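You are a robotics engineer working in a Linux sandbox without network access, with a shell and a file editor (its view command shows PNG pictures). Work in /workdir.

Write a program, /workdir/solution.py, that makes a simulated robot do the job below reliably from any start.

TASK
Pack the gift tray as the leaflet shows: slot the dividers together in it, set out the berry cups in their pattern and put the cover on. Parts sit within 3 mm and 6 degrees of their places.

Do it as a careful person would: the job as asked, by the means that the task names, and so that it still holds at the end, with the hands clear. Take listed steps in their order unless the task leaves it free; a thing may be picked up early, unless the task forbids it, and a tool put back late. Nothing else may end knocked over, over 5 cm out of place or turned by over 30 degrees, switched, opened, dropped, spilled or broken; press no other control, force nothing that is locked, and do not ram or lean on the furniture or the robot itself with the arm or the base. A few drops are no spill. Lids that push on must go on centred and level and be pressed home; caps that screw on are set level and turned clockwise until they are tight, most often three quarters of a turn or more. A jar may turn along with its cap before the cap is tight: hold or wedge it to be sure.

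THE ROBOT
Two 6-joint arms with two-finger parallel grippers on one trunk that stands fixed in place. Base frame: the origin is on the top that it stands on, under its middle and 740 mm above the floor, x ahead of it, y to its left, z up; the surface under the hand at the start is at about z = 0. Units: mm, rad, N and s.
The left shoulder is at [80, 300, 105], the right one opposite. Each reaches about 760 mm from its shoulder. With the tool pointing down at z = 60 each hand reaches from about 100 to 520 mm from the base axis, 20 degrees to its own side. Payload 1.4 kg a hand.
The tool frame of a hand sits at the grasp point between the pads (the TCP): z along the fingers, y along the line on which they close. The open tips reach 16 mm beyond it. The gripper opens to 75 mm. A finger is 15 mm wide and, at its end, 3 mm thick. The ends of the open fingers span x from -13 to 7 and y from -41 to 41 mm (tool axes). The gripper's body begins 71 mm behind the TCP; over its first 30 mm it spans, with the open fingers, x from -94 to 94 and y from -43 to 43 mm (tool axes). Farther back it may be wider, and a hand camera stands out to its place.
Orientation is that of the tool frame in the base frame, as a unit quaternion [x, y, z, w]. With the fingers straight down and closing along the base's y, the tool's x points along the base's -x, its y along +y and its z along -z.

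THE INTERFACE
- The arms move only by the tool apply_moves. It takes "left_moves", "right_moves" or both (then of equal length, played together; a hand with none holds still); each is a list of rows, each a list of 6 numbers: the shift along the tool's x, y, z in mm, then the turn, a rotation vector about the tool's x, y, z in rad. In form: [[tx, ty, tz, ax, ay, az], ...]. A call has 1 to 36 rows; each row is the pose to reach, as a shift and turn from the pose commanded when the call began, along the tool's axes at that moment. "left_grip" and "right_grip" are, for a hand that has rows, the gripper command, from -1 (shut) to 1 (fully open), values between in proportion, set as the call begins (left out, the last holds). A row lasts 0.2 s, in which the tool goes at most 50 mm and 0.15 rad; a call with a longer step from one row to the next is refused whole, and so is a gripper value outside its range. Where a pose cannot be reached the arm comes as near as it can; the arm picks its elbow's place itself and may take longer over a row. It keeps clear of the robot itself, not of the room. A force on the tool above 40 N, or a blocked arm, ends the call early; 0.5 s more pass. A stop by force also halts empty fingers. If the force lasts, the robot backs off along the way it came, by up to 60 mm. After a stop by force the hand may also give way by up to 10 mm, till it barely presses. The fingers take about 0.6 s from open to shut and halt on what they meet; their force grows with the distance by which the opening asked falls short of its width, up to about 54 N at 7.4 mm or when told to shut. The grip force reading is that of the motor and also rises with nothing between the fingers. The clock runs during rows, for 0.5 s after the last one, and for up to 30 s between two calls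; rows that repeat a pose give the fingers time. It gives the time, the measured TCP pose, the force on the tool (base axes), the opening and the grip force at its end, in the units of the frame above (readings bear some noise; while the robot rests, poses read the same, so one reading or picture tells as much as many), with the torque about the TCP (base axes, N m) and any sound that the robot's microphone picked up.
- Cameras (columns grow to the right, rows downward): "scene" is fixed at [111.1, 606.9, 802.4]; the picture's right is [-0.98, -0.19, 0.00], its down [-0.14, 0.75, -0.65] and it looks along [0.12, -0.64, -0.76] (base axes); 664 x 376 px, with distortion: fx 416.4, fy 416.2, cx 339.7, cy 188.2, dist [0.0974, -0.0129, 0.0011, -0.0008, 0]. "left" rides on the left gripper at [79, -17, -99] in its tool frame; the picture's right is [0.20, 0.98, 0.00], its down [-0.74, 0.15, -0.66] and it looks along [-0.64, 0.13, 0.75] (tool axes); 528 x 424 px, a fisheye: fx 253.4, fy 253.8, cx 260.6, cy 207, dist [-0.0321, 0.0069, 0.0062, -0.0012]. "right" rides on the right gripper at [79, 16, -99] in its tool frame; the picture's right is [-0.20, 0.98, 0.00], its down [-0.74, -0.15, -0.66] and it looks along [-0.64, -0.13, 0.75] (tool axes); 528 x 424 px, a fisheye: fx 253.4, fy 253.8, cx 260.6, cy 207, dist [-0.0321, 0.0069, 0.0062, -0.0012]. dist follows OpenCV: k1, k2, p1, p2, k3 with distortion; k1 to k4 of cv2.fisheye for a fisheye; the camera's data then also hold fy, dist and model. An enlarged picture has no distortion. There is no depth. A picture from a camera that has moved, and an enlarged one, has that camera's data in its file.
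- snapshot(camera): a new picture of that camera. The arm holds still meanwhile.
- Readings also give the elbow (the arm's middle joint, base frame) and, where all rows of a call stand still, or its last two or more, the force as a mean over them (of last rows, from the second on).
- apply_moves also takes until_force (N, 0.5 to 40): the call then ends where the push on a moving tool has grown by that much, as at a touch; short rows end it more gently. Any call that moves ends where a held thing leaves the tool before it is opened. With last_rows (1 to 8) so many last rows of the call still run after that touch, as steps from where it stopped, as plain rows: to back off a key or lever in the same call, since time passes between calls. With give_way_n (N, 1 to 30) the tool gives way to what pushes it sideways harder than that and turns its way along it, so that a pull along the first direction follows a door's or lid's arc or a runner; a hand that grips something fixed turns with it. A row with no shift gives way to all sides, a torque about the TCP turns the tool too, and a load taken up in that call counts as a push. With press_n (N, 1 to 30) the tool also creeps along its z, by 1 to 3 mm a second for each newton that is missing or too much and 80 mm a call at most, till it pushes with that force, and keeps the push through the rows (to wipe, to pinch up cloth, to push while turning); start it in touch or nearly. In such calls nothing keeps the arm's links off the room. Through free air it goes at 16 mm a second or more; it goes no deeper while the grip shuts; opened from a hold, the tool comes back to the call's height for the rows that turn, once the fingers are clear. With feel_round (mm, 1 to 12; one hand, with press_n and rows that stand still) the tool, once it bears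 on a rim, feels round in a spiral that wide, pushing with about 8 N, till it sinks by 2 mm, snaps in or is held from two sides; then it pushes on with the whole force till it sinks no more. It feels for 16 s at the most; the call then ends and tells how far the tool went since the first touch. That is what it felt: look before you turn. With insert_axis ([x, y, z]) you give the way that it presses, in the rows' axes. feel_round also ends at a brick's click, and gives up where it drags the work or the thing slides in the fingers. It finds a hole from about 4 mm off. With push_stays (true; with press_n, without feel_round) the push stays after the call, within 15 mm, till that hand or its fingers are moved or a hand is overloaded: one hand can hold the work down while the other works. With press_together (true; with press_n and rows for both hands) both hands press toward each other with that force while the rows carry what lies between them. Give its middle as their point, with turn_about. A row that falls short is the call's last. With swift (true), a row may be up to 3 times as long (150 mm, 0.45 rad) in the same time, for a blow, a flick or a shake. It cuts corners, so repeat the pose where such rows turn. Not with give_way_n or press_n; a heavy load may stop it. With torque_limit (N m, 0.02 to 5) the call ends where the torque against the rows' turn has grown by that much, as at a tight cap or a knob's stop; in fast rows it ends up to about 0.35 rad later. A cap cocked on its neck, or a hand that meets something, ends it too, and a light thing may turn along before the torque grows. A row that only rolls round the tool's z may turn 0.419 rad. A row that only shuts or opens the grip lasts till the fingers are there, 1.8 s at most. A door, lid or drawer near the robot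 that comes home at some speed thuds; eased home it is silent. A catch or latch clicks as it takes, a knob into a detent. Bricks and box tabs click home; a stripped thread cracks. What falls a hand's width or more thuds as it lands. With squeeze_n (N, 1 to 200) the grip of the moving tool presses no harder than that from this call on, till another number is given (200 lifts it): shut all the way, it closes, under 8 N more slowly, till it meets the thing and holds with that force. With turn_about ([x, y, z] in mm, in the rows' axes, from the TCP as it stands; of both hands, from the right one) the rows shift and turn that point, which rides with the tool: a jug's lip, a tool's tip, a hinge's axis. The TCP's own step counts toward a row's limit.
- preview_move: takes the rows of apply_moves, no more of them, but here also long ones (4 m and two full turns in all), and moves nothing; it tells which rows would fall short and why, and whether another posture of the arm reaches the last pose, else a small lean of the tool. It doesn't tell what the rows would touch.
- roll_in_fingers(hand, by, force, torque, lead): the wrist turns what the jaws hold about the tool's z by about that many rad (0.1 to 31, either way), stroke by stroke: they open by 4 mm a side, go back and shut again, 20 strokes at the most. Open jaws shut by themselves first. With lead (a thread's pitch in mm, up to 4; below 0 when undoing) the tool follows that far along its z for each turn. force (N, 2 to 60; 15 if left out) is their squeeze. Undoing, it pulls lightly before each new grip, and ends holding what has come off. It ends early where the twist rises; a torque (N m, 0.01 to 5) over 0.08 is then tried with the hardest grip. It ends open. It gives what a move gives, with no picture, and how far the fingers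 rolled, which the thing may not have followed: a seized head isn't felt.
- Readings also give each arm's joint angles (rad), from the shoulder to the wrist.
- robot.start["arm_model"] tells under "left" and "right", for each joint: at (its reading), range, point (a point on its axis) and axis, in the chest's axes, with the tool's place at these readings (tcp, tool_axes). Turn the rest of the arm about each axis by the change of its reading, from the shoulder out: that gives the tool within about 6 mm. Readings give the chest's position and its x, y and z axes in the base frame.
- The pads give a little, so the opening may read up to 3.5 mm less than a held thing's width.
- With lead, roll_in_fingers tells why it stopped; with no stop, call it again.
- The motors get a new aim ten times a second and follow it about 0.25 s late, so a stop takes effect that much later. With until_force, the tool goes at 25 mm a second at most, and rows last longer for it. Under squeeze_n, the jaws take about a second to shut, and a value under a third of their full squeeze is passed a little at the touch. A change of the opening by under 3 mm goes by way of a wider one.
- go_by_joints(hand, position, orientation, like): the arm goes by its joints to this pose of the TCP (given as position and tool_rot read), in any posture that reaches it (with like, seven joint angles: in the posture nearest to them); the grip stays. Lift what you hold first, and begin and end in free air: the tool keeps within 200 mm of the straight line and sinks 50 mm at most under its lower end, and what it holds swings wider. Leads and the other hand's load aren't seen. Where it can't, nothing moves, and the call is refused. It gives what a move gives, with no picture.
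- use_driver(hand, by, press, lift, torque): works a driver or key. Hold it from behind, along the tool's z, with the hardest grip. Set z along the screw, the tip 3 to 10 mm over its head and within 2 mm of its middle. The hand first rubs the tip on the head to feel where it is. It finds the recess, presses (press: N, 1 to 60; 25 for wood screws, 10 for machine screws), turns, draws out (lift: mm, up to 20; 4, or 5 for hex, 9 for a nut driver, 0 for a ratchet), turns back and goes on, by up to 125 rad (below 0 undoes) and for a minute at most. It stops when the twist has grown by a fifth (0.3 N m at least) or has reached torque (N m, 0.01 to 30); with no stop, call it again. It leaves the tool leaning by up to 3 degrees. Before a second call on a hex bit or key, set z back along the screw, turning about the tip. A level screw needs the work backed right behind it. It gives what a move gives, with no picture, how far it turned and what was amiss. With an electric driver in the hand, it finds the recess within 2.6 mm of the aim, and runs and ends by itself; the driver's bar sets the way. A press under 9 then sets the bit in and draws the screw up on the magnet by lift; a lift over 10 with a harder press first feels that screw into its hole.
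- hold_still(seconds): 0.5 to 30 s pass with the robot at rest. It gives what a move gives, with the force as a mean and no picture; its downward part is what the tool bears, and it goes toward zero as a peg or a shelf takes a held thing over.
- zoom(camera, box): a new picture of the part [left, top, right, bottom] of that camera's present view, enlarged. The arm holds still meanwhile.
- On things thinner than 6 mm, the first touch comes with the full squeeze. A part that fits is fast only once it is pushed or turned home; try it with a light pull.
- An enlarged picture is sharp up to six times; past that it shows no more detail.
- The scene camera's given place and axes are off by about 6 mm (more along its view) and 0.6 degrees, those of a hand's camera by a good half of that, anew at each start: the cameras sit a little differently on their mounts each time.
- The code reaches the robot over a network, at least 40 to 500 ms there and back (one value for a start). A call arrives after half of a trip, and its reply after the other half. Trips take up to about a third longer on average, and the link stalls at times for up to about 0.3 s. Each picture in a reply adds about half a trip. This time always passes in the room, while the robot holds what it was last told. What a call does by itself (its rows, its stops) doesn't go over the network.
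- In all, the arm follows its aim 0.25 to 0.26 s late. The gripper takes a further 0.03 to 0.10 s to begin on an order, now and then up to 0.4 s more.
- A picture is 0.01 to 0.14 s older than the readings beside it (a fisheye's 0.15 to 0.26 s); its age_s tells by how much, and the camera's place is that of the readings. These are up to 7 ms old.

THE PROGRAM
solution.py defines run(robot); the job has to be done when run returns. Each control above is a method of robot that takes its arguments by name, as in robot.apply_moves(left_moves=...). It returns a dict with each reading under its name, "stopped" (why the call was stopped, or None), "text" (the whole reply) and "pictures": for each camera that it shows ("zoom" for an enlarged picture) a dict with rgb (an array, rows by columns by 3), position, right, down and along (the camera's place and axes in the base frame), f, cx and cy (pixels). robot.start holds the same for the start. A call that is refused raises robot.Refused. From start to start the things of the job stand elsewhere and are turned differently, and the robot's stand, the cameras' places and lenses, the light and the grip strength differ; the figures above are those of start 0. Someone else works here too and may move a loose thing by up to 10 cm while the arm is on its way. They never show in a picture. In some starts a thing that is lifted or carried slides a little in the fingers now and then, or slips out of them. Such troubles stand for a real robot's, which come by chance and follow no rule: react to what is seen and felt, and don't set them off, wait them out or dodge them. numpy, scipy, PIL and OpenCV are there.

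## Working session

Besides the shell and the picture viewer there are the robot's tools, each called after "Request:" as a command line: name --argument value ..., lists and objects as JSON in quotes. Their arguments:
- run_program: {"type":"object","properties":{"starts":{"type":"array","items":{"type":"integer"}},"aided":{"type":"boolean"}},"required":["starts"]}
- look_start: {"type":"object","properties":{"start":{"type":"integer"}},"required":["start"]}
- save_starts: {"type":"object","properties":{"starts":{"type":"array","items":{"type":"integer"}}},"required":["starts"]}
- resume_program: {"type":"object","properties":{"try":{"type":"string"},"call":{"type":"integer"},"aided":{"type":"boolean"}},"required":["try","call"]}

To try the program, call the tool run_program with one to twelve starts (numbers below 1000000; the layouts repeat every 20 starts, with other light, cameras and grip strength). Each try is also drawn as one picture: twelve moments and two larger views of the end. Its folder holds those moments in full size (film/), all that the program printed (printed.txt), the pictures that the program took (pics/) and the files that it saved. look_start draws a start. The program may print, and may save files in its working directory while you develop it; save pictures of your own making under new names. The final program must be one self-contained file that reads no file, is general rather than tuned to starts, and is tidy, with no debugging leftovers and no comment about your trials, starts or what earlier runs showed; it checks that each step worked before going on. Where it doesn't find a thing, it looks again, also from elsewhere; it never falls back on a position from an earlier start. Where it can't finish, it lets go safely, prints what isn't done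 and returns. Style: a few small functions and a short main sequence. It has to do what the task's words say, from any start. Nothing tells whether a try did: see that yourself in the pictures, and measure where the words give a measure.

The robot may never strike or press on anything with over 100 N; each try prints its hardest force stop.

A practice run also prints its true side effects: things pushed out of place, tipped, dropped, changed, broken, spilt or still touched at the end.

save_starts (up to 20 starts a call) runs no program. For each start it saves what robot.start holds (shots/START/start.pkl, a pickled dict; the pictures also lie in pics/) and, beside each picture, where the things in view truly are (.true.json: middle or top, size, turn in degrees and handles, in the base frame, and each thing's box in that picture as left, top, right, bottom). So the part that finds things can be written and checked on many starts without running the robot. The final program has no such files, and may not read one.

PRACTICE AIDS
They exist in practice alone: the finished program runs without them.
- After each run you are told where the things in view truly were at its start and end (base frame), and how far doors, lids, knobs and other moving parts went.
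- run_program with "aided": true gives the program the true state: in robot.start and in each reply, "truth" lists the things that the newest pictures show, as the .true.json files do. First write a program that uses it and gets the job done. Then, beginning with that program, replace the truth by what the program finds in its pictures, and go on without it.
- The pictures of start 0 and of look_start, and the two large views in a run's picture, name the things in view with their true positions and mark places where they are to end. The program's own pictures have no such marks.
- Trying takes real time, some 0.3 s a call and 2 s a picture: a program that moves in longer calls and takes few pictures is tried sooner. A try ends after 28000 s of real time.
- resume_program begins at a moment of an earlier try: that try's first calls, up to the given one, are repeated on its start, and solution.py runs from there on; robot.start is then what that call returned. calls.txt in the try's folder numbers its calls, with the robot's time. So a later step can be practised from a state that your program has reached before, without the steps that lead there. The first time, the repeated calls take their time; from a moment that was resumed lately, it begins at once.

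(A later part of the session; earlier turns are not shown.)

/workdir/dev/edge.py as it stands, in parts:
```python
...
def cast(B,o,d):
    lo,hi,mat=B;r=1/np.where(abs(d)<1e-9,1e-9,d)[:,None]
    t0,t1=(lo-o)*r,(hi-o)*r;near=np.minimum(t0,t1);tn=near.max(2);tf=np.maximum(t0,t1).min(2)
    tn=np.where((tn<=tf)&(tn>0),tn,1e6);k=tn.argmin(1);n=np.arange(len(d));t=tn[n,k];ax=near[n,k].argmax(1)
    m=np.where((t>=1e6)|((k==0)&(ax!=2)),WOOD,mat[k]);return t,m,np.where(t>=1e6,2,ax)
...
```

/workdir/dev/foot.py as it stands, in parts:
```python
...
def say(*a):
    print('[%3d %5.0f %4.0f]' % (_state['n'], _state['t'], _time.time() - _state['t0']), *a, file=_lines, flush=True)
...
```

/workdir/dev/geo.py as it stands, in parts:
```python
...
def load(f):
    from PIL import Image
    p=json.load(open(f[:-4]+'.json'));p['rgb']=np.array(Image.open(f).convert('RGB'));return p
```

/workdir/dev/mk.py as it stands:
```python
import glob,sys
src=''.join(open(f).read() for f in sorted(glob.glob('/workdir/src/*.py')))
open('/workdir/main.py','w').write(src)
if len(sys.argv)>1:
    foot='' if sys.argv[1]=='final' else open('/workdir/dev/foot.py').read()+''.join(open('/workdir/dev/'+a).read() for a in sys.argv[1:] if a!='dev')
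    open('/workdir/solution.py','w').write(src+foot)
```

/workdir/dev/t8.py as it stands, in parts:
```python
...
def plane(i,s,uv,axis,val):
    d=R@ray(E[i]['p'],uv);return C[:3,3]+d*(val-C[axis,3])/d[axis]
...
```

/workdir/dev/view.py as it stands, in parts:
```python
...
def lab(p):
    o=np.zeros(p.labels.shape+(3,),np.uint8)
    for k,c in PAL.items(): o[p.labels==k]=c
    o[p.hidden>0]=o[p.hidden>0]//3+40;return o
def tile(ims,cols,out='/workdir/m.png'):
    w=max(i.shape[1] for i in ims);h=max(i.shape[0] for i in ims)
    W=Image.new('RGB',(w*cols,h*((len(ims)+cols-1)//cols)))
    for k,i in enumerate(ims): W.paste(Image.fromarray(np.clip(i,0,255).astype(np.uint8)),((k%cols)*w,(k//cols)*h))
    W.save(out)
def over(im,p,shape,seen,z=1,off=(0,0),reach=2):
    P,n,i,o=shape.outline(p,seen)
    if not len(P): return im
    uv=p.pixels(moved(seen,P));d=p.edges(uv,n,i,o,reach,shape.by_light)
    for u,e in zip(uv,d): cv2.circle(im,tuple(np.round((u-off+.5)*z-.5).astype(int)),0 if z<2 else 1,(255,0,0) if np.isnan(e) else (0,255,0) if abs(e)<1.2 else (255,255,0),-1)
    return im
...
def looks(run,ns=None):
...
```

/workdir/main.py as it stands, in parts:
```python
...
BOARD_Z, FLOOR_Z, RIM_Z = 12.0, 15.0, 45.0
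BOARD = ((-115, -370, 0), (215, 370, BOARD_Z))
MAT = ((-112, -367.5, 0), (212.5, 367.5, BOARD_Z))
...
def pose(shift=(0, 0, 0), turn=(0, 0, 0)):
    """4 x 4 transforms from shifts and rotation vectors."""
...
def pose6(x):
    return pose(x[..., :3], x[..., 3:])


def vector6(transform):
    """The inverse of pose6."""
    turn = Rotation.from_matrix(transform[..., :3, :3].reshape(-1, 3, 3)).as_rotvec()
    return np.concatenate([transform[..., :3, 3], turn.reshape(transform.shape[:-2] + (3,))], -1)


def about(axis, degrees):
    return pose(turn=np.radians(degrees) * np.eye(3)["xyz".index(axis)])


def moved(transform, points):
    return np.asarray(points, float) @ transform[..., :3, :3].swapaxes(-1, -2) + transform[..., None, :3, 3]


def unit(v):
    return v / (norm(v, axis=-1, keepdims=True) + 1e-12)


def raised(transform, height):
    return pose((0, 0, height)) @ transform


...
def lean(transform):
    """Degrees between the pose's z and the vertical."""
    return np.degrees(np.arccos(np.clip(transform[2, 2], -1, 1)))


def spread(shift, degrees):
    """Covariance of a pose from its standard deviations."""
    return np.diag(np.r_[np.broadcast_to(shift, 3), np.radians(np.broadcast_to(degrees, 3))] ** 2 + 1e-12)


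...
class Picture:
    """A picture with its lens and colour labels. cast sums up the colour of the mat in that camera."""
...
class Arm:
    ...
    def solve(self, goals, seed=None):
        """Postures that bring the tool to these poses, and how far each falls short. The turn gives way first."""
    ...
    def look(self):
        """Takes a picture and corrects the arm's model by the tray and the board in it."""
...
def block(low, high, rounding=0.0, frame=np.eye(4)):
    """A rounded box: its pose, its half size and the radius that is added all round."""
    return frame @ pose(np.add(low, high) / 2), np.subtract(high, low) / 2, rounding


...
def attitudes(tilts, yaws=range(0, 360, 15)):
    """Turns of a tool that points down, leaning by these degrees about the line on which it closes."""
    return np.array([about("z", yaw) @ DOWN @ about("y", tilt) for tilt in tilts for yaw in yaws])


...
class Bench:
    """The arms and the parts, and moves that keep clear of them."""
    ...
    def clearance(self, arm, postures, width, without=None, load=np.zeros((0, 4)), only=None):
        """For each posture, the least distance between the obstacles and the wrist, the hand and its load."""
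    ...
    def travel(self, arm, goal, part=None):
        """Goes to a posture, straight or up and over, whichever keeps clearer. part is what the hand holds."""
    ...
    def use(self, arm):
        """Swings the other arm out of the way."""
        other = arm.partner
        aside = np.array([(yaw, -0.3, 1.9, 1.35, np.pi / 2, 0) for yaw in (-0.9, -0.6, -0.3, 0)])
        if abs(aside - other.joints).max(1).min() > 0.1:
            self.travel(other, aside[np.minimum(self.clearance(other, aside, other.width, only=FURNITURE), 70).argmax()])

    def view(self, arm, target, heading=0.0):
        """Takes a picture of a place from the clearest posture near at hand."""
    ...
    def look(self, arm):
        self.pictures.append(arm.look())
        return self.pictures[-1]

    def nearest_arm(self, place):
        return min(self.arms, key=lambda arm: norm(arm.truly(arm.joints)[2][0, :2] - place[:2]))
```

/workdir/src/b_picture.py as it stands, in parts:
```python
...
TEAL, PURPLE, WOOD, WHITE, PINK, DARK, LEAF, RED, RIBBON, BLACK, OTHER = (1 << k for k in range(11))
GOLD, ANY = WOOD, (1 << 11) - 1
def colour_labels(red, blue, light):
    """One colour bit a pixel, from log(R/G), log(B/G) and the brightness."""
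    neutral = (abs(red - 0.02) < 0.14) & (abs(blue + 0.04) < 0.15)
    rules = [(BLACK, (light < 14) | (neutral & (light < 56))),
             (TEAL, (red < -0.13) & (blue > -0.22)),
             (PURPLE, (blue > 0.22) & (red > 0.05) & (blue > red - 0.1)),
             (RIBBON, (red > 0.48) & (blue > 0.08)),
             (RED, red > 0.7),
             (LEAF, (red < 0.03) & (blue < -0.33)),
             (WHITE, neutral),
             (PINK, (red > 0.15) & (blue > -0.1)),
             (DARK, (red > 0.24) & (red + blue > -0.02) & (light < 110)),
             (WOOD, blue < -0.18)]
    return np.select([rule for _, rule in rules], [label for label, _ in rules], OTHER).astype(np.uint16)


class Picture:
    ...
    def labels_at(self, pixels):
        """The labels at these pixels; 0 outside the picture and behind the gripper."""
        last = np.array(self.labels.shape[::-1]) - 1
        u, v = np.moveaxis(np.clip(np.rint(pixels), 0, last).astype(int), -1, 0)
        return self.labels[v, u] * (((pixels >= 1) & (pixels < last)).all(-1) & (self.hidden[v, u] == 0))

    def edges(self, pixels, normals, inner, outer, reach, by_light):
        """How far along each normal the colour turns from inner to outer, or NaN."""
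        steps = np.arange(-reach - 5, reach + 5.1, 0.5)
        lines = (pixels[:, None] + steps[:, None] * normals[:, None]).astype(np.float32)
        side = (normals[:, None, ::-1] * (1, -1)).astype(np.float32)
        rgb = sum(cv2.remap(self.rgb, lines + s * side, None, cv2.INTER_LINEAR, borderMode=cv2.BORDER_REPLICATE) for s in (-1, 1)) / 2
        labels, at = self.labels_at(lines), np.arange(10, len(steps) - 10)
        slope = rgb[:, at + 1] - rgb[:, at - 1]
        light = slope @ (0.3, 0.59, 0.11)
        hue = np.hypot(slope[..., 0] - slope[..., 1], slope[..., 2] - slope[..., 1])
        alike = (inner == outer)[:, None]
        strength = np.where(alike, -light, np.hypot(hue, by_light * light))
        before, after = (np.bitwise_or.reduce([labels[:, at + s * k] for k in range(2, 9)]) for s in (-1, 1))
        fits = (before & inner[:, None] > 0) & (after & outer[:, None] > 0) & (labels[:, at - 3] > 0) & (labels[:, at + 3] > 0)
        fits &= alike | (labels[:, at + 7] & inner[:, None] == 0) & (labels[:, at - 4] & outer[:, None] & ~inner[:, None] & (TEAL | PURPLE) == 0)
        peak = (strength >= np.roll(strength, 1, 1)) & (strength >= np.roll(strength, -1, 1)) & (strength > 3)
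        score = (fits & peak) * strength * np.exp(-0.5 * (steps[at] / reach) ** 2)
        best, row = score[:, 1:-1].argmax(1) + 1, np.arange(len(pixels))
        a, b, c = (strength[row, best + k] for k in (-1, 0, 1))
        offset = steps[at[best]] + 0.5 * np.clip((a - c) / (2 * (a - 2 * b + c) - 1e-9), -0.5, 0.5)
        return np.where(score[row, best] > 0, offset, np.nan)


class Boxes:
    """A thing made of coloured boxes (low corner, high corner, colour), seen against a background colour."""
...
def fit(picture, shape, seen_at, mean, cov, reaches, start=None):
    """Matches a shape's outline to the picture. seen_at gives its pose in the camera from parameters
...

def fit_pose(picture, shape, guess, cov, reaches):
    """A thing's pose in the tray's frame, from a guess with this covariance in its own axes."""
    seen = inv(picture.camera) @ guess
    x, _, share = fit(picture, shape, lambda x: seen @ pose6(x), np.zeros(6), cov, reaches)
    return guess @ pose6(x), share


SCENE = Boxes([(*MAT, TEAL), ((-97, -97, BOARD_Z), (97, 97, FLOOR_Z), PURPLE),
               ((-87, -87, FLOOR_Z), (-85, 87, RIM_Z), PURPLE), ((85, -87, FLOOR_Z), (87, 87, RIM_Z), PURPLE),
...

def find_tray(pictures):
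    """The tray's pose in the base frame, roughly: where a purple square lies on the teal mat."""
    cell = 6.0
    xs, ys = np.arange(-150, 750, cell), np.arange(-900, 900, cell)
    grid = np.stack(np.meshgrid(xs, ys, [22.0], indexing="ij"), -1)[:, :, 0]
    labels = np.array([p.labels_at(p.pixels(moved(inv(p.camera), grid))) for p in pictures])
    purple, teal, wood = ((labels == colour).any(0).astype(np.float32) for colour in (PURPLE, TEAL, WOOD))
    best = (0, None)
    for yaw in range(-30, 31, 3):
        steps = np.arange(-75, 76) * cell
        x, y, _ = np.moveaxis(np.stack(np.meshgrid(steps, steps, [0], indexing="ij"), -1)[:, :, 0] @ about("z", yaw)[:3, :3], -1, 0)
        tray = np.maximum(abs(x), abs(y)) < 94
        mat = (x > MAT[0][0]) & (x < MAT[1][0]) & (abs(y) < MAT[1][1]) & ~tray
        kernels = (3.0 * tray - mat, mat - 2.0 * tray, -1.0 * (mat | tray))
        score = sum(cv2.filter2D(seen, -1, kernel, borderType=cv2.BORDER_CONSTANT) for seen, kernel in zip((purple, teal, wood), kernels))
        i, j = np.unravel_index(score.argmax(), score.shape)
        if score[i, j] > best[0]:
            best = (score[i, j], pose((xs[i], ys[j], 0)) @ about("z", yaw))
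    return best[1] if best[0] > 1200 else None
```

View /workdir/m.png

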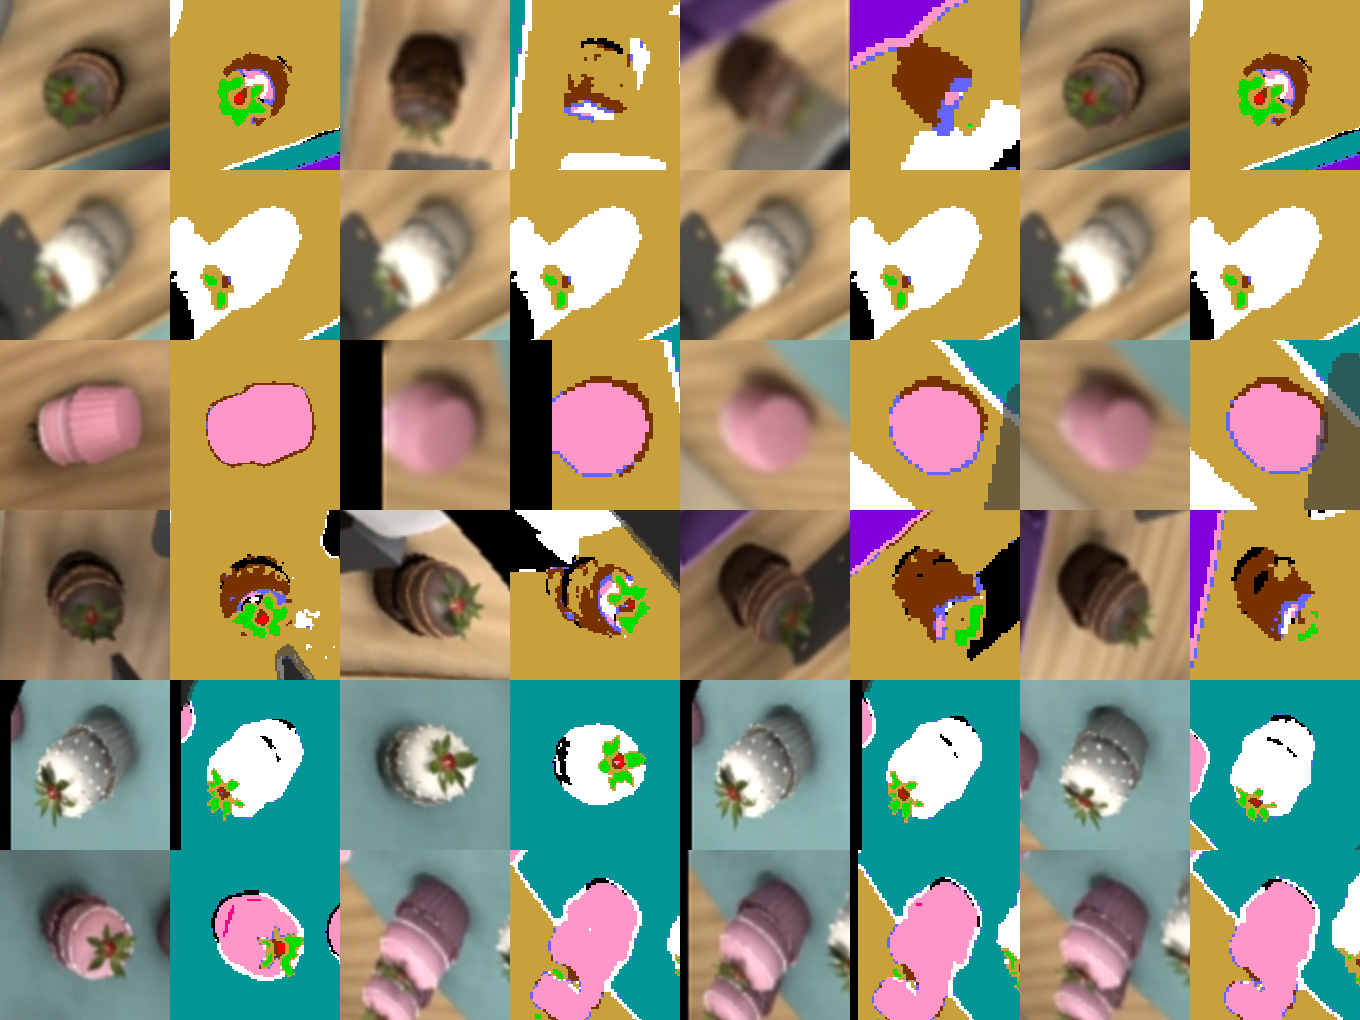

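```bash
cd /workdir; python - <<'E'
s=open('src/b_picture.py').read()
s=s.replace("""    rules = [(BLACK,""","""    around = cv2.morphologyEx(cv2.blur(light, (15, 15)), cv2.MORPH_CLOSE, np.ones((121, 121)))
    rules = [(BLACK,""")
s=s.replace("(DARK, (red > 0.24) & (red + blue > -0.02) & (light < 110)),","(DARK, (red > 0.12) & (light < around * np.clip(0.62 + 1.2 * (red + blue), 0.42, 0.8))),")
a=s.index('def fit_pose(');b=s.index('SCENE = Boxes')
s=s[:a]+'''def fit_pose(picture, shape, guess, frame, cov, reaches):
    """A thing's pose in the tray's frame, from a guess whose covariance is given in another frame."""
    before, after = inv(picture.camera) @ frame, inv(frame) @ guess
    x, _, share = fit(picture, shape, lambda x: before @ pose6(x) @ after, np.zeros(6), cov, reaches)
    return frame @ pose6(x) @ after, share


'''+s[b:]
a=s.index('def find_tray(')
s=s[:a]+'''def plane(xs, ys, z):
    return np.stack(np.meshgrid(xs, ys, [z], indexing="ij"), -1)[:, :, 0].astype(float)


def best_match(grid, maps, pattern, size, yaws):
    """Slides and turns a pattern (weights for each map, by x and y) over maps of a grid. Returns its best score and pose."""
    steps = np.arange(-size, size + 1) * (grid[0, 1, 1] - grid[0, 0, 1])
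    best = (0, None)
    for yaw in yaws:
        x, y, _ = np.moveaxis(plane(steps, steps, 0) @ about("z", yaw)[:3, :3], -1, 0)
        score = sum(cv2.filter2D(seen.astype(np.float32), -1, weights, borderType=cv2.BORDER_CONSTANT) for seen, weights in zip(maps, pattern(x, y)))
        if score.max() > best[0]:
            best = (score.max(), pose(grid.reshape(-1, 3)[score.argmax()] * (1, 1, 0)) @ about("z", yaw))
    return best


def find_tray(pictures):
    """The tray's pose in the base frame, roughly: where a purple square lies on the teal mat."""
    def pattern(x, y):
        tray = np.maximum(abs(x), abs(y)) < 94
        mat = (x > MAT[0][0]) & (x < MAT[1][0]) & (abs(y) < MAT[1][1]) & ~tray
        return 3.0 * tray - mat, mat - 2.0 * tray, -1.0 * (mat | tray)
    grid = plane(range(-150, 750, 6), range(-900, 900, 6), 22)
    labels = np.array([p.labels_on(grid) for p in pictures])
    score, place = best_match(grid, [(labels == colour).any(0) for colour in (PURPLE, TEAL, WOOD)], pattern, 75, range(-30, 31, 3))
    return place if score > 1200 else None
'''
s=s.replace('''    def edges(self''','''    def labels_on(self, points):
        return self.labels_at(self.pixels(moved(inv(self.camera), points)))

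    def edges(self''')
open('src/b_picture.py','w').write(s)
E
cat > src/d_parts.py <<'E'


# ---------------------------------------------------------------- finding the parts

COMPASS = np.stack([np.cos(np.arange(48) * np.pi / 24), np.sin(np.arange(48) * np.pi / 24)], -1)
BERRY_Z, CALYX_Z, COVER_TOP = 33.0, 46.0, 65.0


def ground(x, y):
    """The height of what a thing stands on there."""
    on_board = (x > BOARD[0][0]) & (x < BOARD[1][0]) & (abs(y) < BOARD[1][1])
    return np.where(np.maximum(abs(x), abs(y)) < 87, FLOOR_Z, on_board * BOARD_Z)


class CupShape:
    """A paper cup and its berry: two convex bodies, given by the heights and radii of rings."""
    by_light = 0.5
    RINGS = [[(0, 15), (4, 16.1), (8, 17.2), (12, 18.3), (16, 19.4), (20, 20.5)],
             [(21, 14.5), (27, 16.8), (33, 17.5), (38, 16.2), (42, 12.5), (45, 6)]]
    POINTS = np.array([[(*r * way, h) for h, r in body for way in COMPASS] for body in RINGS])

    def __init__(self, colour):
        self.colour = colour

    def extents(self, picture, seen):
        """For each body, point and direction in the picture: how far out the point lies."""
        return picture.pixels(moved(seen, self.POINTS)) @ COMPASS.T

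    def outline(self, picture, seen):
        extents = self.extents(picture, seen)
        body, way = np.nonzero(extents.max(1) > extents.max(1)[::-1] - 1)
        points = self.POINTS[body, extents.argmax(1)[body, way]]
        keep = picture.labels_at(picture.pixels(moved(seen, points))) > 0
        return points[keep], COMPASS[way[keep]], np.full(keep.sum(), self.colour), np.full(keep.sum(), TEAL | WOOD | PURPLE)

    def match(self, picture, place):
        """How well the colours bear out a cup in this pose, and the picture's weight."""
        seen = inv(picture.camera) @ place
        middle, calyx = moved(seen, [(0, 0, 22), (0, 0, CALYX_Z)])
        scale = picture.focal[0] / norm(middle)
        pixels = picture.pixels(middle) + plane(range(-38, 39, 2), range(-38, 39, 2), 0).reshape(-1, 3)[:, :2] * scale
        labels = picture.labels_at(pixels)
        inside = ((pixels @ COMPASS.T)[:, None] <= self.extents(picture, seen).max(1)).all(2).any(1)
        leafy = norm(pixels - picture.pixels(calyx), axis=1) < 13 * scale
        ours, leaves = (labels & self.colour > 0) | (labels & (LEAF | RED) > 0) & leafy, labels == LEAF
        overlap = (ours & inside).sum() / (((ours | inside) & (labels > 0) & ~(leafy & ~ours)).sum() + 1)
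        facing = np.clip(-seen[:3, 2] @ unit(calyx), 0, 0.5)
        return (overlap + ((leaves & leafy).sum() - (leaves & inside & ~leafy).sum() - 25 * facing * (labels[leafy] > 0).mean()).clip(-15, 15) / 100,
                (labels[inside] > 0).mean() ** 4 * scale ** 2)


def cup_poses(x, y):
    """How a cup with its middle over this spot may rest: upright, or on its side in any direction."""
    level = pose((x, y, ground(x, y)))
    return [level] + [level @ about("z", yaw) @ pose((0, 0, 20)) @ about("y", tilt) @ pose((0, 0, -20))
                      for tilt in (101, 75) for yaw in range(0, 360, 30)]


def measure_cup(pictures, shape, guesses):
    """The best of these poses after fitting each to the nearest clear picture, and how well it matches."""
    weights = [shape.match(p, guesses[0])[1] for p in pictures]
    views = [pictures[k] for k in np.argsort(weights)[::-1][:3]]
    results = []
    for guess in guesses:
        cov = spread((8, 8, 0.3), 0.1 if lean(guess) < 5 else (1, 1, 15))
        place = fit_pose(views[0], shape, guess, pose(moved(guess, [(0, 0, 20)])[0]), cov, (12, 6, 3, 2))[0]
        scores, weights = np.array([shape.match(p, place) for p in views]).T
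        results.append((scores @ weights / (weights.sum() + 0.1), place))
    return max(results, key=lambda result: result[0])


def cup_spots(pictures, colour, free):
    """Spots of a cup's size and colour, best first. free tells where a cup may be."""
    grid = plane(range(-240, 340, 4), range(-560, 600, 4), 22)
    grid[..., 2] += ground(grid[..., 0], grid[..., 1])
    votes, weight = np.zeros(grid.shape[:2]), 0.15
    for picture in pictures:
        seen = moved(inv(picture.camera), grid)
        pixels, scale = picture.pixels(seen), picture.focal[0] / norm(seen, axis=-1)
        sums = cv2.integral((picture.labels & colour > 0) * np.uint8(1) | (picture.labels == LEAF))
        shares = []
        for half in (13, 42):
            (u0, v0), (u1, v1) = (np.moveaxis(np.clip(pixels + s * (half * scale[..., None] + 1), 0, picture.labels.shape[::-1]), -1, 0).astype(int) for s in (-1, 1))
            shares.append((sums[v1, u1] - sums[v0, u1] - sums[v1, u0] + sums[v0, u0]) / np.maximum((u1 - u0) * (v1 - v0), 1))
        trust = (picture.labels_at(pixels) > 0) * scale ** 3
        votes, weight = votes + trust * (shares[0] - shares[1]), weight + trust
    votes = cv2.blur(votes / weight, (3, 3))
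    peaks = (votes == cv2.dilate(votes, np.ones((15, 15)))) & (votes > 0.2)
    return [spot[:2] for spot in grid[peaks][np.argsort(-votes[peaks])] if free(spot)]


RIBBONS = Boxes([((-92, -8, COVER_TOP - 0.3), (92, 8, COVER_TOP), RIBBON), ((-8, -92, COVER_TOP - 0.3), (8, 92, COVER_TOP), RIBBON)],
                ANY & ~RIBBON & ~PINK)


def cover_spot(pictures):
    """The cover's pose, roughly: where the ribbon crosses."""
    def pattern(x, y):
        across, along = np.minimum(abs(x), abs(y)), np.maximum(abs(x), abs(y))
        return [(along < 92) * np.where(across < 9, 1.0, np.where(across < 30, -0.3, 0.0))]
    grid = plane(range(-250, 420, 3), range(-600, 600, 3), BOARD_Z + COVER_TOP)
    labels = np.array([p.labels_on(grid) for p in pictures])
    trust = (labels > 0) * np.array([(200 / norm(grid - p.camera[:3, 3], axis=-1)) ** 3 for p in pictures])
    score, place = best_match(grid, [((labels == RIBBON) * trust).sum(0) / (trust.sum(0) + 0.02)], pattern, 45, range(0, 90, 4))
    return score, raised(place, BOARD_Z) if score > 100 else None
E
cd dev; python mk.py; cat >> view.py <<'E'
def truth(s):
    T={}
    for f in glob.glob(f'/workdir/shots/{s%20}/pics/*.true.json'):
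        for t in json.load(open(f))['things']: T[tuple(t['centre'])]=t
    o=np.array(max(c for c in T if 'strip' in T[c]['name']))*(1,1,0)-(185,0,0)
    return o,[dict(t,at=np.array(c)-o) for c,t in T.items()]
def crop(p,X,half=45,n=200,shapes=(),labels=False,gain=1.3):
    c=moved(inv(p.camera),[X])[0];uv=p.pixels(c);r=half/norm(c)*p.focal[0];z=n/(2*r)
    M=np.array([[1/z,0,uv[0]-r],[0,1/z,uv[1]-r]]);w=lambda i,f:cv2.warpAffine(i,M,(n,n),flags=f|cv2.WARP_INVERSE_MAP)
    im=w(np.clip(p.rgb*gain,0,255).astype(np.uint8),cv2.INTER_CUBIC)
    for sh,T in shapes: over(im,p,sh,inv(p.camera)@T,z,uv-r+.5-.5/z)
    return [im,w(lab(p),cv2.INTER_NEAREST)] if labels else [im]
E
cat > t17.py <<'E'
from view import *
import time
ims=[]
for run in sys.argv[1:]:
    P=looks(run)[:12];o,T=truth(int(run.split('start')[1]));C=[t for t in T if 'cup' in t['name']]
    sc,pl=cover_spot(P);print('cover',sc,vector6(pl)*[1,1,1,1,1,57.3],[(t['at'],t['yaw']%90) for t in T if 'cover' in t['name']])
    p=min(P,key=lambda p:norm(p.camera[:3,3]-pl[:3,3]));pl,sh=fit_pose(p,RIBBONS,pl,pl,spread((6,6,3),(2,2,4)),(12,6,3,2));print(vector6(pl)*[1,1,1,57.3,57.3,57.3],sh);ims+=crop(p,pl[:3,3]+(0,0,65),130,shapes=[(RIBBONS,pl)],labels=True)
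    for col in (PINK,WHITE,DARK):
        t0=time.time();S=cup_spots(P,col,lambda s:True);t1=time.time()
        for s in S[:7]:
            sh=CupShape(col);sc,pl=measure_cup(P,sh,cup_poses(*s));m=moved(pl,[(0,0,25)])[0];t=min(C,key=lambda t:norm(t['at']-m))
            print(col,s,'%.2f'%sc,'lean %.0f'%lean(pl),m-t['at'] if norm(m-t['at'])<30 else 'FALSE',t['tilt'])
            if sc>.3 and (lean(pl)>5 or col==DARK or len(ims)%5==0): ims+=crop(max(P,key=lambda p:sh.match(p,pl)[1]),m,shapes=[(sh,pl)],labels=col==DARK)
        print('%.1f %.1f s'%(t1-t0,time.time()-t1))
tile(ims,8)
E
python t17.py 011_start8 011_start3
```

```text
cover 471.37326 [ 86. 348.  12.   0.   0.   4.] [(array([ 87., 347.,  56.]), 1.0)]
[ 85.19 347.82  14.7   -0.4   -0.11   1.63] 0.8867924528301887
16 [ 272. -260.] 0.83 lean 75 [ 0.55 -1.68  2.28] 100
16 [ 104. -424.] 0.86 lean 101 [ 0.16 -0.33  0.08] 100
16 [ 180. -340.] 0.84 lean 101 [ 7.81 -1.88 -5.94] 0
16 [ -36. -416.] 0.75 lean 0 [ 0.51 -0.32  0.  ] 0
16 [ 260. -148.] 0.31 lean 101 FALSE 100
16 [264. -88.] 0.33 lean 101 FALSE 0
16 [336. -48.] 0.31 lean 101 FALSE 0
0.1 1.5 s
8 [ 108. -280.] 0.87 lean 0 [2.8  1.49 0.03] 0
8 [-104. -408.] 0.68 lean 75 [-1.48 -2.98  2.29] 100
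8 [ 128. -136.] 0.81 lean 0 [0.06 1.71 0.03] 0
8 [-164. -272.] 0.62 lean 75 [-0.89 -3.38 -3.72] 0
8 [-204. -100.] 0.37 lean 101 FALSE 0
8 [-156.  100.] 0.54 lean 101 FALSE 0
8 [248. 224.] 0.39 lean 101 FALSE 0
0.1 1.5 s
32 [-152.  -60.] 0.76 lean 0 [-0.15 -0.21  0.01] 0
32 [-168. -300.] 0.24 lean 0 [ -3.88 -14.85   0.01] 0
0.1 0.4 s
cover 476.2365 [ 92.   351.    12.     0.     0.    88.01] [(array([ 92., 351.,  56.]), 87.0)]
[ 92.98 351.59  12.9   -0.12   0.23  87.01] 0.7366666666666667
16 [ 164. -416.] 0.89 lean 101 [-0.78 -1.46  0.06] 100
16 [ -64. -284.] 0.92 lean 0 [-0.6  -1.13  0.01] 0
16 [  48. -360.] 0.78 lean 0 [-3.68  0.89  0.01] 0
16 [  12. -292.] 0.79 lean 0 [ 0.13 -0.94  0.  ] 0
16 [ 264. -184.] 0.30 lean 101 FALSE 0
16 [ 328. -184.] 0.31 lean 101 FALSE 0
16 [316. -32.] 0.23 lean 75 FALSE 0
0.1 1.4 s
8 [  24. -196.] 0.89 lean 0 [-3.28 -0.3   0.  ] 0
8 [-104. -388.] 0.84 lean 0 [ 1.1  -1.74  0.01] 0
8 [-144. -292.] 0.82 lean 0 [-0.43  1.4   0.  ] 0
8 [ 184. -176.] 0.70 lean 0 [2.03 0.44 0.04] 0
8 [ 44. 460.] 0.52 lean 75 FALSE 0
8 [248. 188.] 0.41 lean 75 FALSE 0
8 [-228.  428.] 0.40 lean 75 FALSE 0
0.1 1.3 s
32 [-160.   36.] 0.82 lean 0 [-0.17 -1.19  0.02] 0
32 [-124. -312.] 0.30 lean 101 [ 17.6  -20.28  -5.95] 0
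32 [-240.  176.] 0.22 lean 101 FALSE 0
0.1 0.6 s
```

View /workdir/m.png

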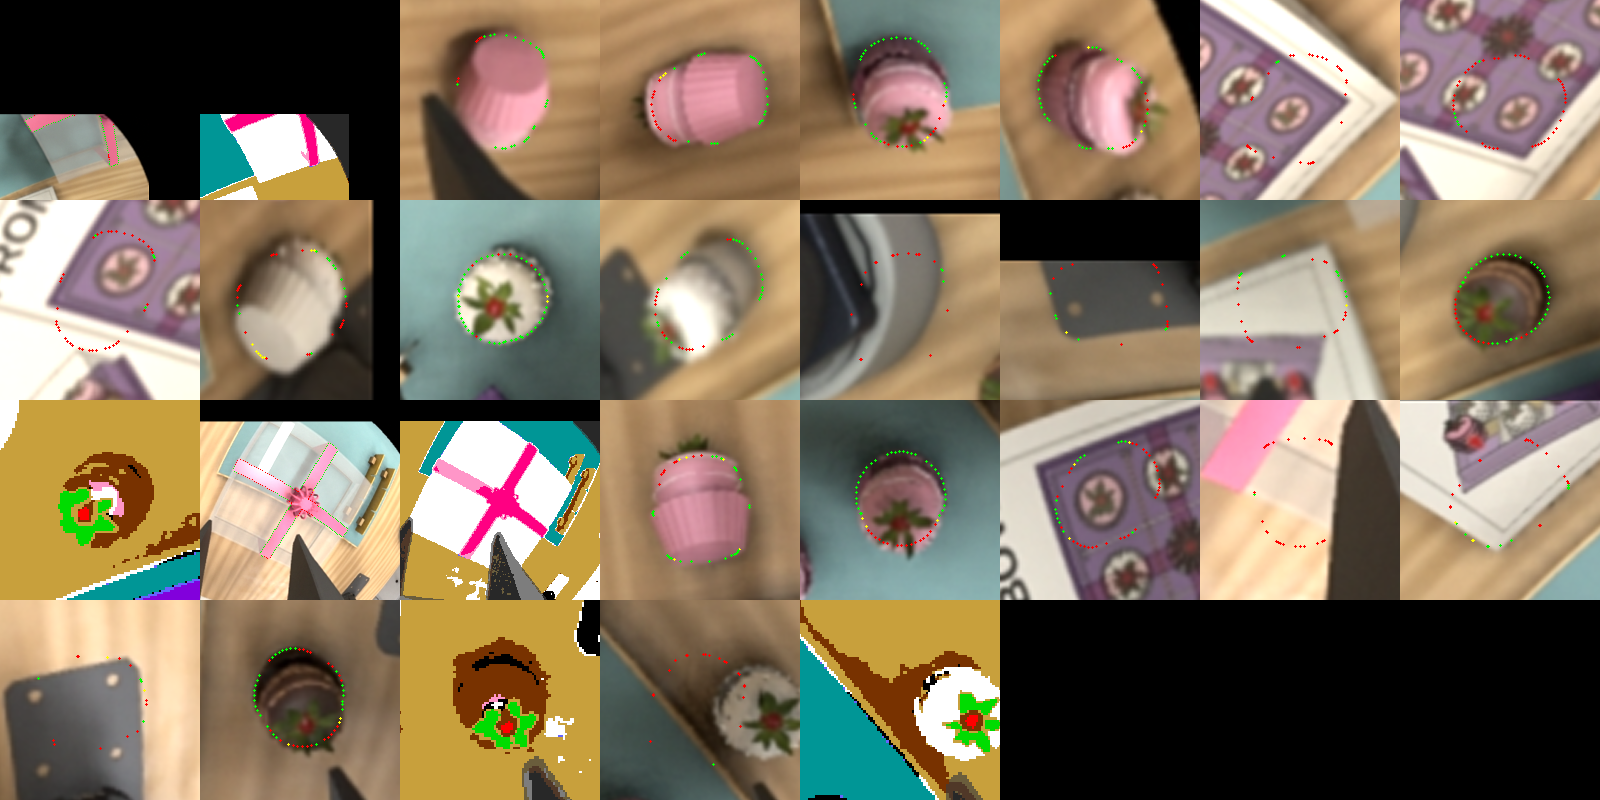

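```bash
cd /workdir/dev; python -c "
from view import *
print({(t['centre'][2],t['tilt']) for s in range(20) for t in truth(s)[1] if 'cup' in t['name']})
print([(t['at'],t['yaw'],t['tilt']) for s in range(20) for t in truth(s)[1] if 'cover' in t['name'] and t['tilt']])"
cat > x1.py <<'E'
def trial(robot):
    T = find_tray([Picture(p, np.array([0, 0, 100.])) for p in robot.start['pictures'].values()])
    b = Bench(robot, inv(T)); Z = []
    def zoom(arm, X, half):
        p = b.look(arm); c = moved(inv(p.camera), [X])[0]; u = p.pixels(c); r = half * 253 / norm(c)
        d = robot.zoom(camera=arm.side, box=[int(v) for v in (u[0] - r, u[1] - r, u[0] + r, u[1] + r)])['pictures']['zoom']
        z = Picture(d, arm.cast.copy()); z.camera = p.camera @ inv(arm.reading @ lens0[arm.side]) @ z.camera; Z.append((d, z.camera, X))
    lens0 = {a.side: inv(a.reading) @ Picture(robot.start['pictures'][a.side], a.cast.copy()).camera for a in b.arms}
    spots = [(x, y) for y in (360, 180, 0, -180, -360) for x in (-110, 150)]
    for arm in b.arms:
        for k, spot in enumerate([(0, 0)] + [s for s in spots if b.nearest_arm(np.array(s)) is arm]):
            b.view(arm, spot, k * 1.3)
    b.unseen = [block((-400, -700, 0), (400, 700, 65)), block((0, 150, 0), (220, 400, 100))]
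    def go(arm, X, atts, P):
        G = pose(X) @ atts @ pose(P); q, short = arm.solve(G); c = short * 5 + np.maximum(15 - b.clearance(arm, q, 75), 0) * 5 + abs(q - arm.joints).max(1)
        b.use(arm); b.travel(arm, q[c.argmin()]); say(c.min())
    left, right = b.arms
    for tilt in (0, 25): go(right, (166, -423, 19), attitudes([tilt]), (-40, 0, -90)); zoom(right, (166, -423, 19), 40)
    for tilt in (0, -40): go(right, (-61, -283, 37), attitudes([tilt]), (0, 0, -90)); zoom(right, (-61, -283, 37), 40)
    for tilt in (0, -40): go(left, (92, 351, 88), attitudes([tilt]), (0, 0, -60)); zoom(left, (92, 351, 88), 35)
    _pickle.dump(Z, open('zooms.pkl', 'wb'))
E
python mk.py dev x1.py
```

```text
{(25.0, 0), (19.0, 98), (37.0, 0), (19.0, 100), (21.0, 78)}
[(array([166., 336.,  53.]), 80.0, 4), (array([142., 322.,  54.]), -91.0, 5), (array([145., 353.,  54.]), 162.0, 5)]
```

Request:
run_program --starts '[23]' --aided true

```text
start 23: the program ran to its end; ended at 90 s after 47 calls; force stops 0; side effects: none; picture: runs/012_start23/film.png
truly, at the start (base frame, mm): divider strip middle [215.0, 35.0, 26.0], turned -90.0 degrees; divider strip middle [260.0, 35.0, 26.0], turned -90.0 degrees; divider strip middle [430.0, -220.0, 26.0], turned -90.0 degrees; divider strip middle [475.0, -220.0, 26.0], turned -90.0 degrees; berry cup middle [305.0, -513.0, 37.0], turned -11.0 degrees; berry cup middle [479.0, -398.0, 37.0], turned -110.0 degrees; berry cup middle [337.0, -581.0, 37.0], turned 120.0 degrees; berry cup middle [145.0, -512.0, 25.0], turned -71.0 degrees; berry cup middle [130.0, -181.0, 25.0], turned -157.0 degrees; berry cup middle [186.0, -608.0, 25.0], turned -57.0 degrees; berry cup middle [456.0, -643.0, 19.0], turned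 138.0 degrees; berry cup middle [313.0, -420.0, 37.0], turned -134.0 degrees; berry cup middle [229.0, -503.0, 37.0], turned 24.0 degrees; gift cover middle [382.0, 131.0, 56.0], turned -3.0 degrees; truffle middle [300.0, 488.0, 8.0], turned 126.0 degrees; truffle middle [200.0, 483.0, 8.0], turned 36.0 degrees
truly, at the end (base frame, mm): divider strip middle [215.0, 35.0, 26.0], turned -90.0 degrees; divider strip middle [260.0, 35.0, 26.0], turned -90.0 degrees; divider strip middle [430.0, -220.0, 26.0], turned -90.0 degrees; divider strip middle [475.0, -220.0, 26.0], turned -90.0 degrees; berry cup middle [305.0, -513.0, 37.0], turned -11.0 degrees; berry cup middle [479.0, -398.0, 37.0], turned -110.0 degrees; berry cup middle [337.0, -581.0, 37.0], turned 120.0 degrees; berry cup middle [145.0, -512.0, 25.0], turned -71.0 degrees; berry cup middle [130.0, -181.0, 25.0], turned -157.0 degrees; berry cup middle [186.0, -608.0, 25.0], turned -57.0 degrees; berry cup middle [456.0, -643.0, 19.0], turned 138.0 degrees; berry cup middle [313.0, -420.0, 37.0], turned -134.0 degrees; berry cup middle [229.0, -503.0, 37.0], turned 24.0 degrees; gift cover middle [382.0, 131.0, 56.0], turned -3.0 degrees; gift tray middle [290.0, -220.0, 29.0], turned -90.0 degrees; gift tray parts board middle [340.0, -220.0, 12.0], turned -90.0 degrees
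```

```bash
cd /workdir/dev; cat > t18.py <<'E'
from view import *
Z=pickle.load(open(glob.glob('/workdir/runs/*_start23/zooms.pkl')[0],'rb'));ims=[]
for d,C,X in Z:
    p=Picture(d,np.array([0,0,100.]));p.camera=C
    v=unit(np.array(X)-C[:3,3]);a=np.array([0,0,1.]) if X[2]>20 else None
    if a is None:
        sc,pl=measure_cup([p],CupShape(PINK),cup_poses(*X[:2]));a=pl[:3,2]
    r=unit(np.cross(v,a));u=np.cross(r,v);print(np.degrees(np.arcsin(-v@a)),norm(np.array(X)-C[:3,3]))
    s,t=np.meshgrid(np.arange(-33,33,1/8),np.arange(33,-33,-1/8));G=X+s[...,None]*r+t[...,None]*u
    im=np.clip(cv2.remap(p.rgb,p.pixels(moved(inv(C),G)).astype(np.float32),None,cv2.INTER_CUBIC)*1.2,0,255).astype(np.uint8)
    for i in range(-30,31,5):
        for j in range(-30,31,5): cv2.circle(im,(264+8*i,264+8*j),2 if i%10==0 and j%10==0 else 1,(0,0,255) if i*j else (0,255,255),-1)
    ims.append(im)
tile(ims,3)
E
python t18.py; grep '!!' /workdir/runs/*_start23/log.txt
```

```text
14.711006188713146 193.48189269857383
24.62929104562077 192.01171532001516
67.79549302085498 207.81386188186272
28.170166940981485 205.94896753267687
63.39188971172102 178.86241550597472
24.482760420957433 180.72342730723406
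```

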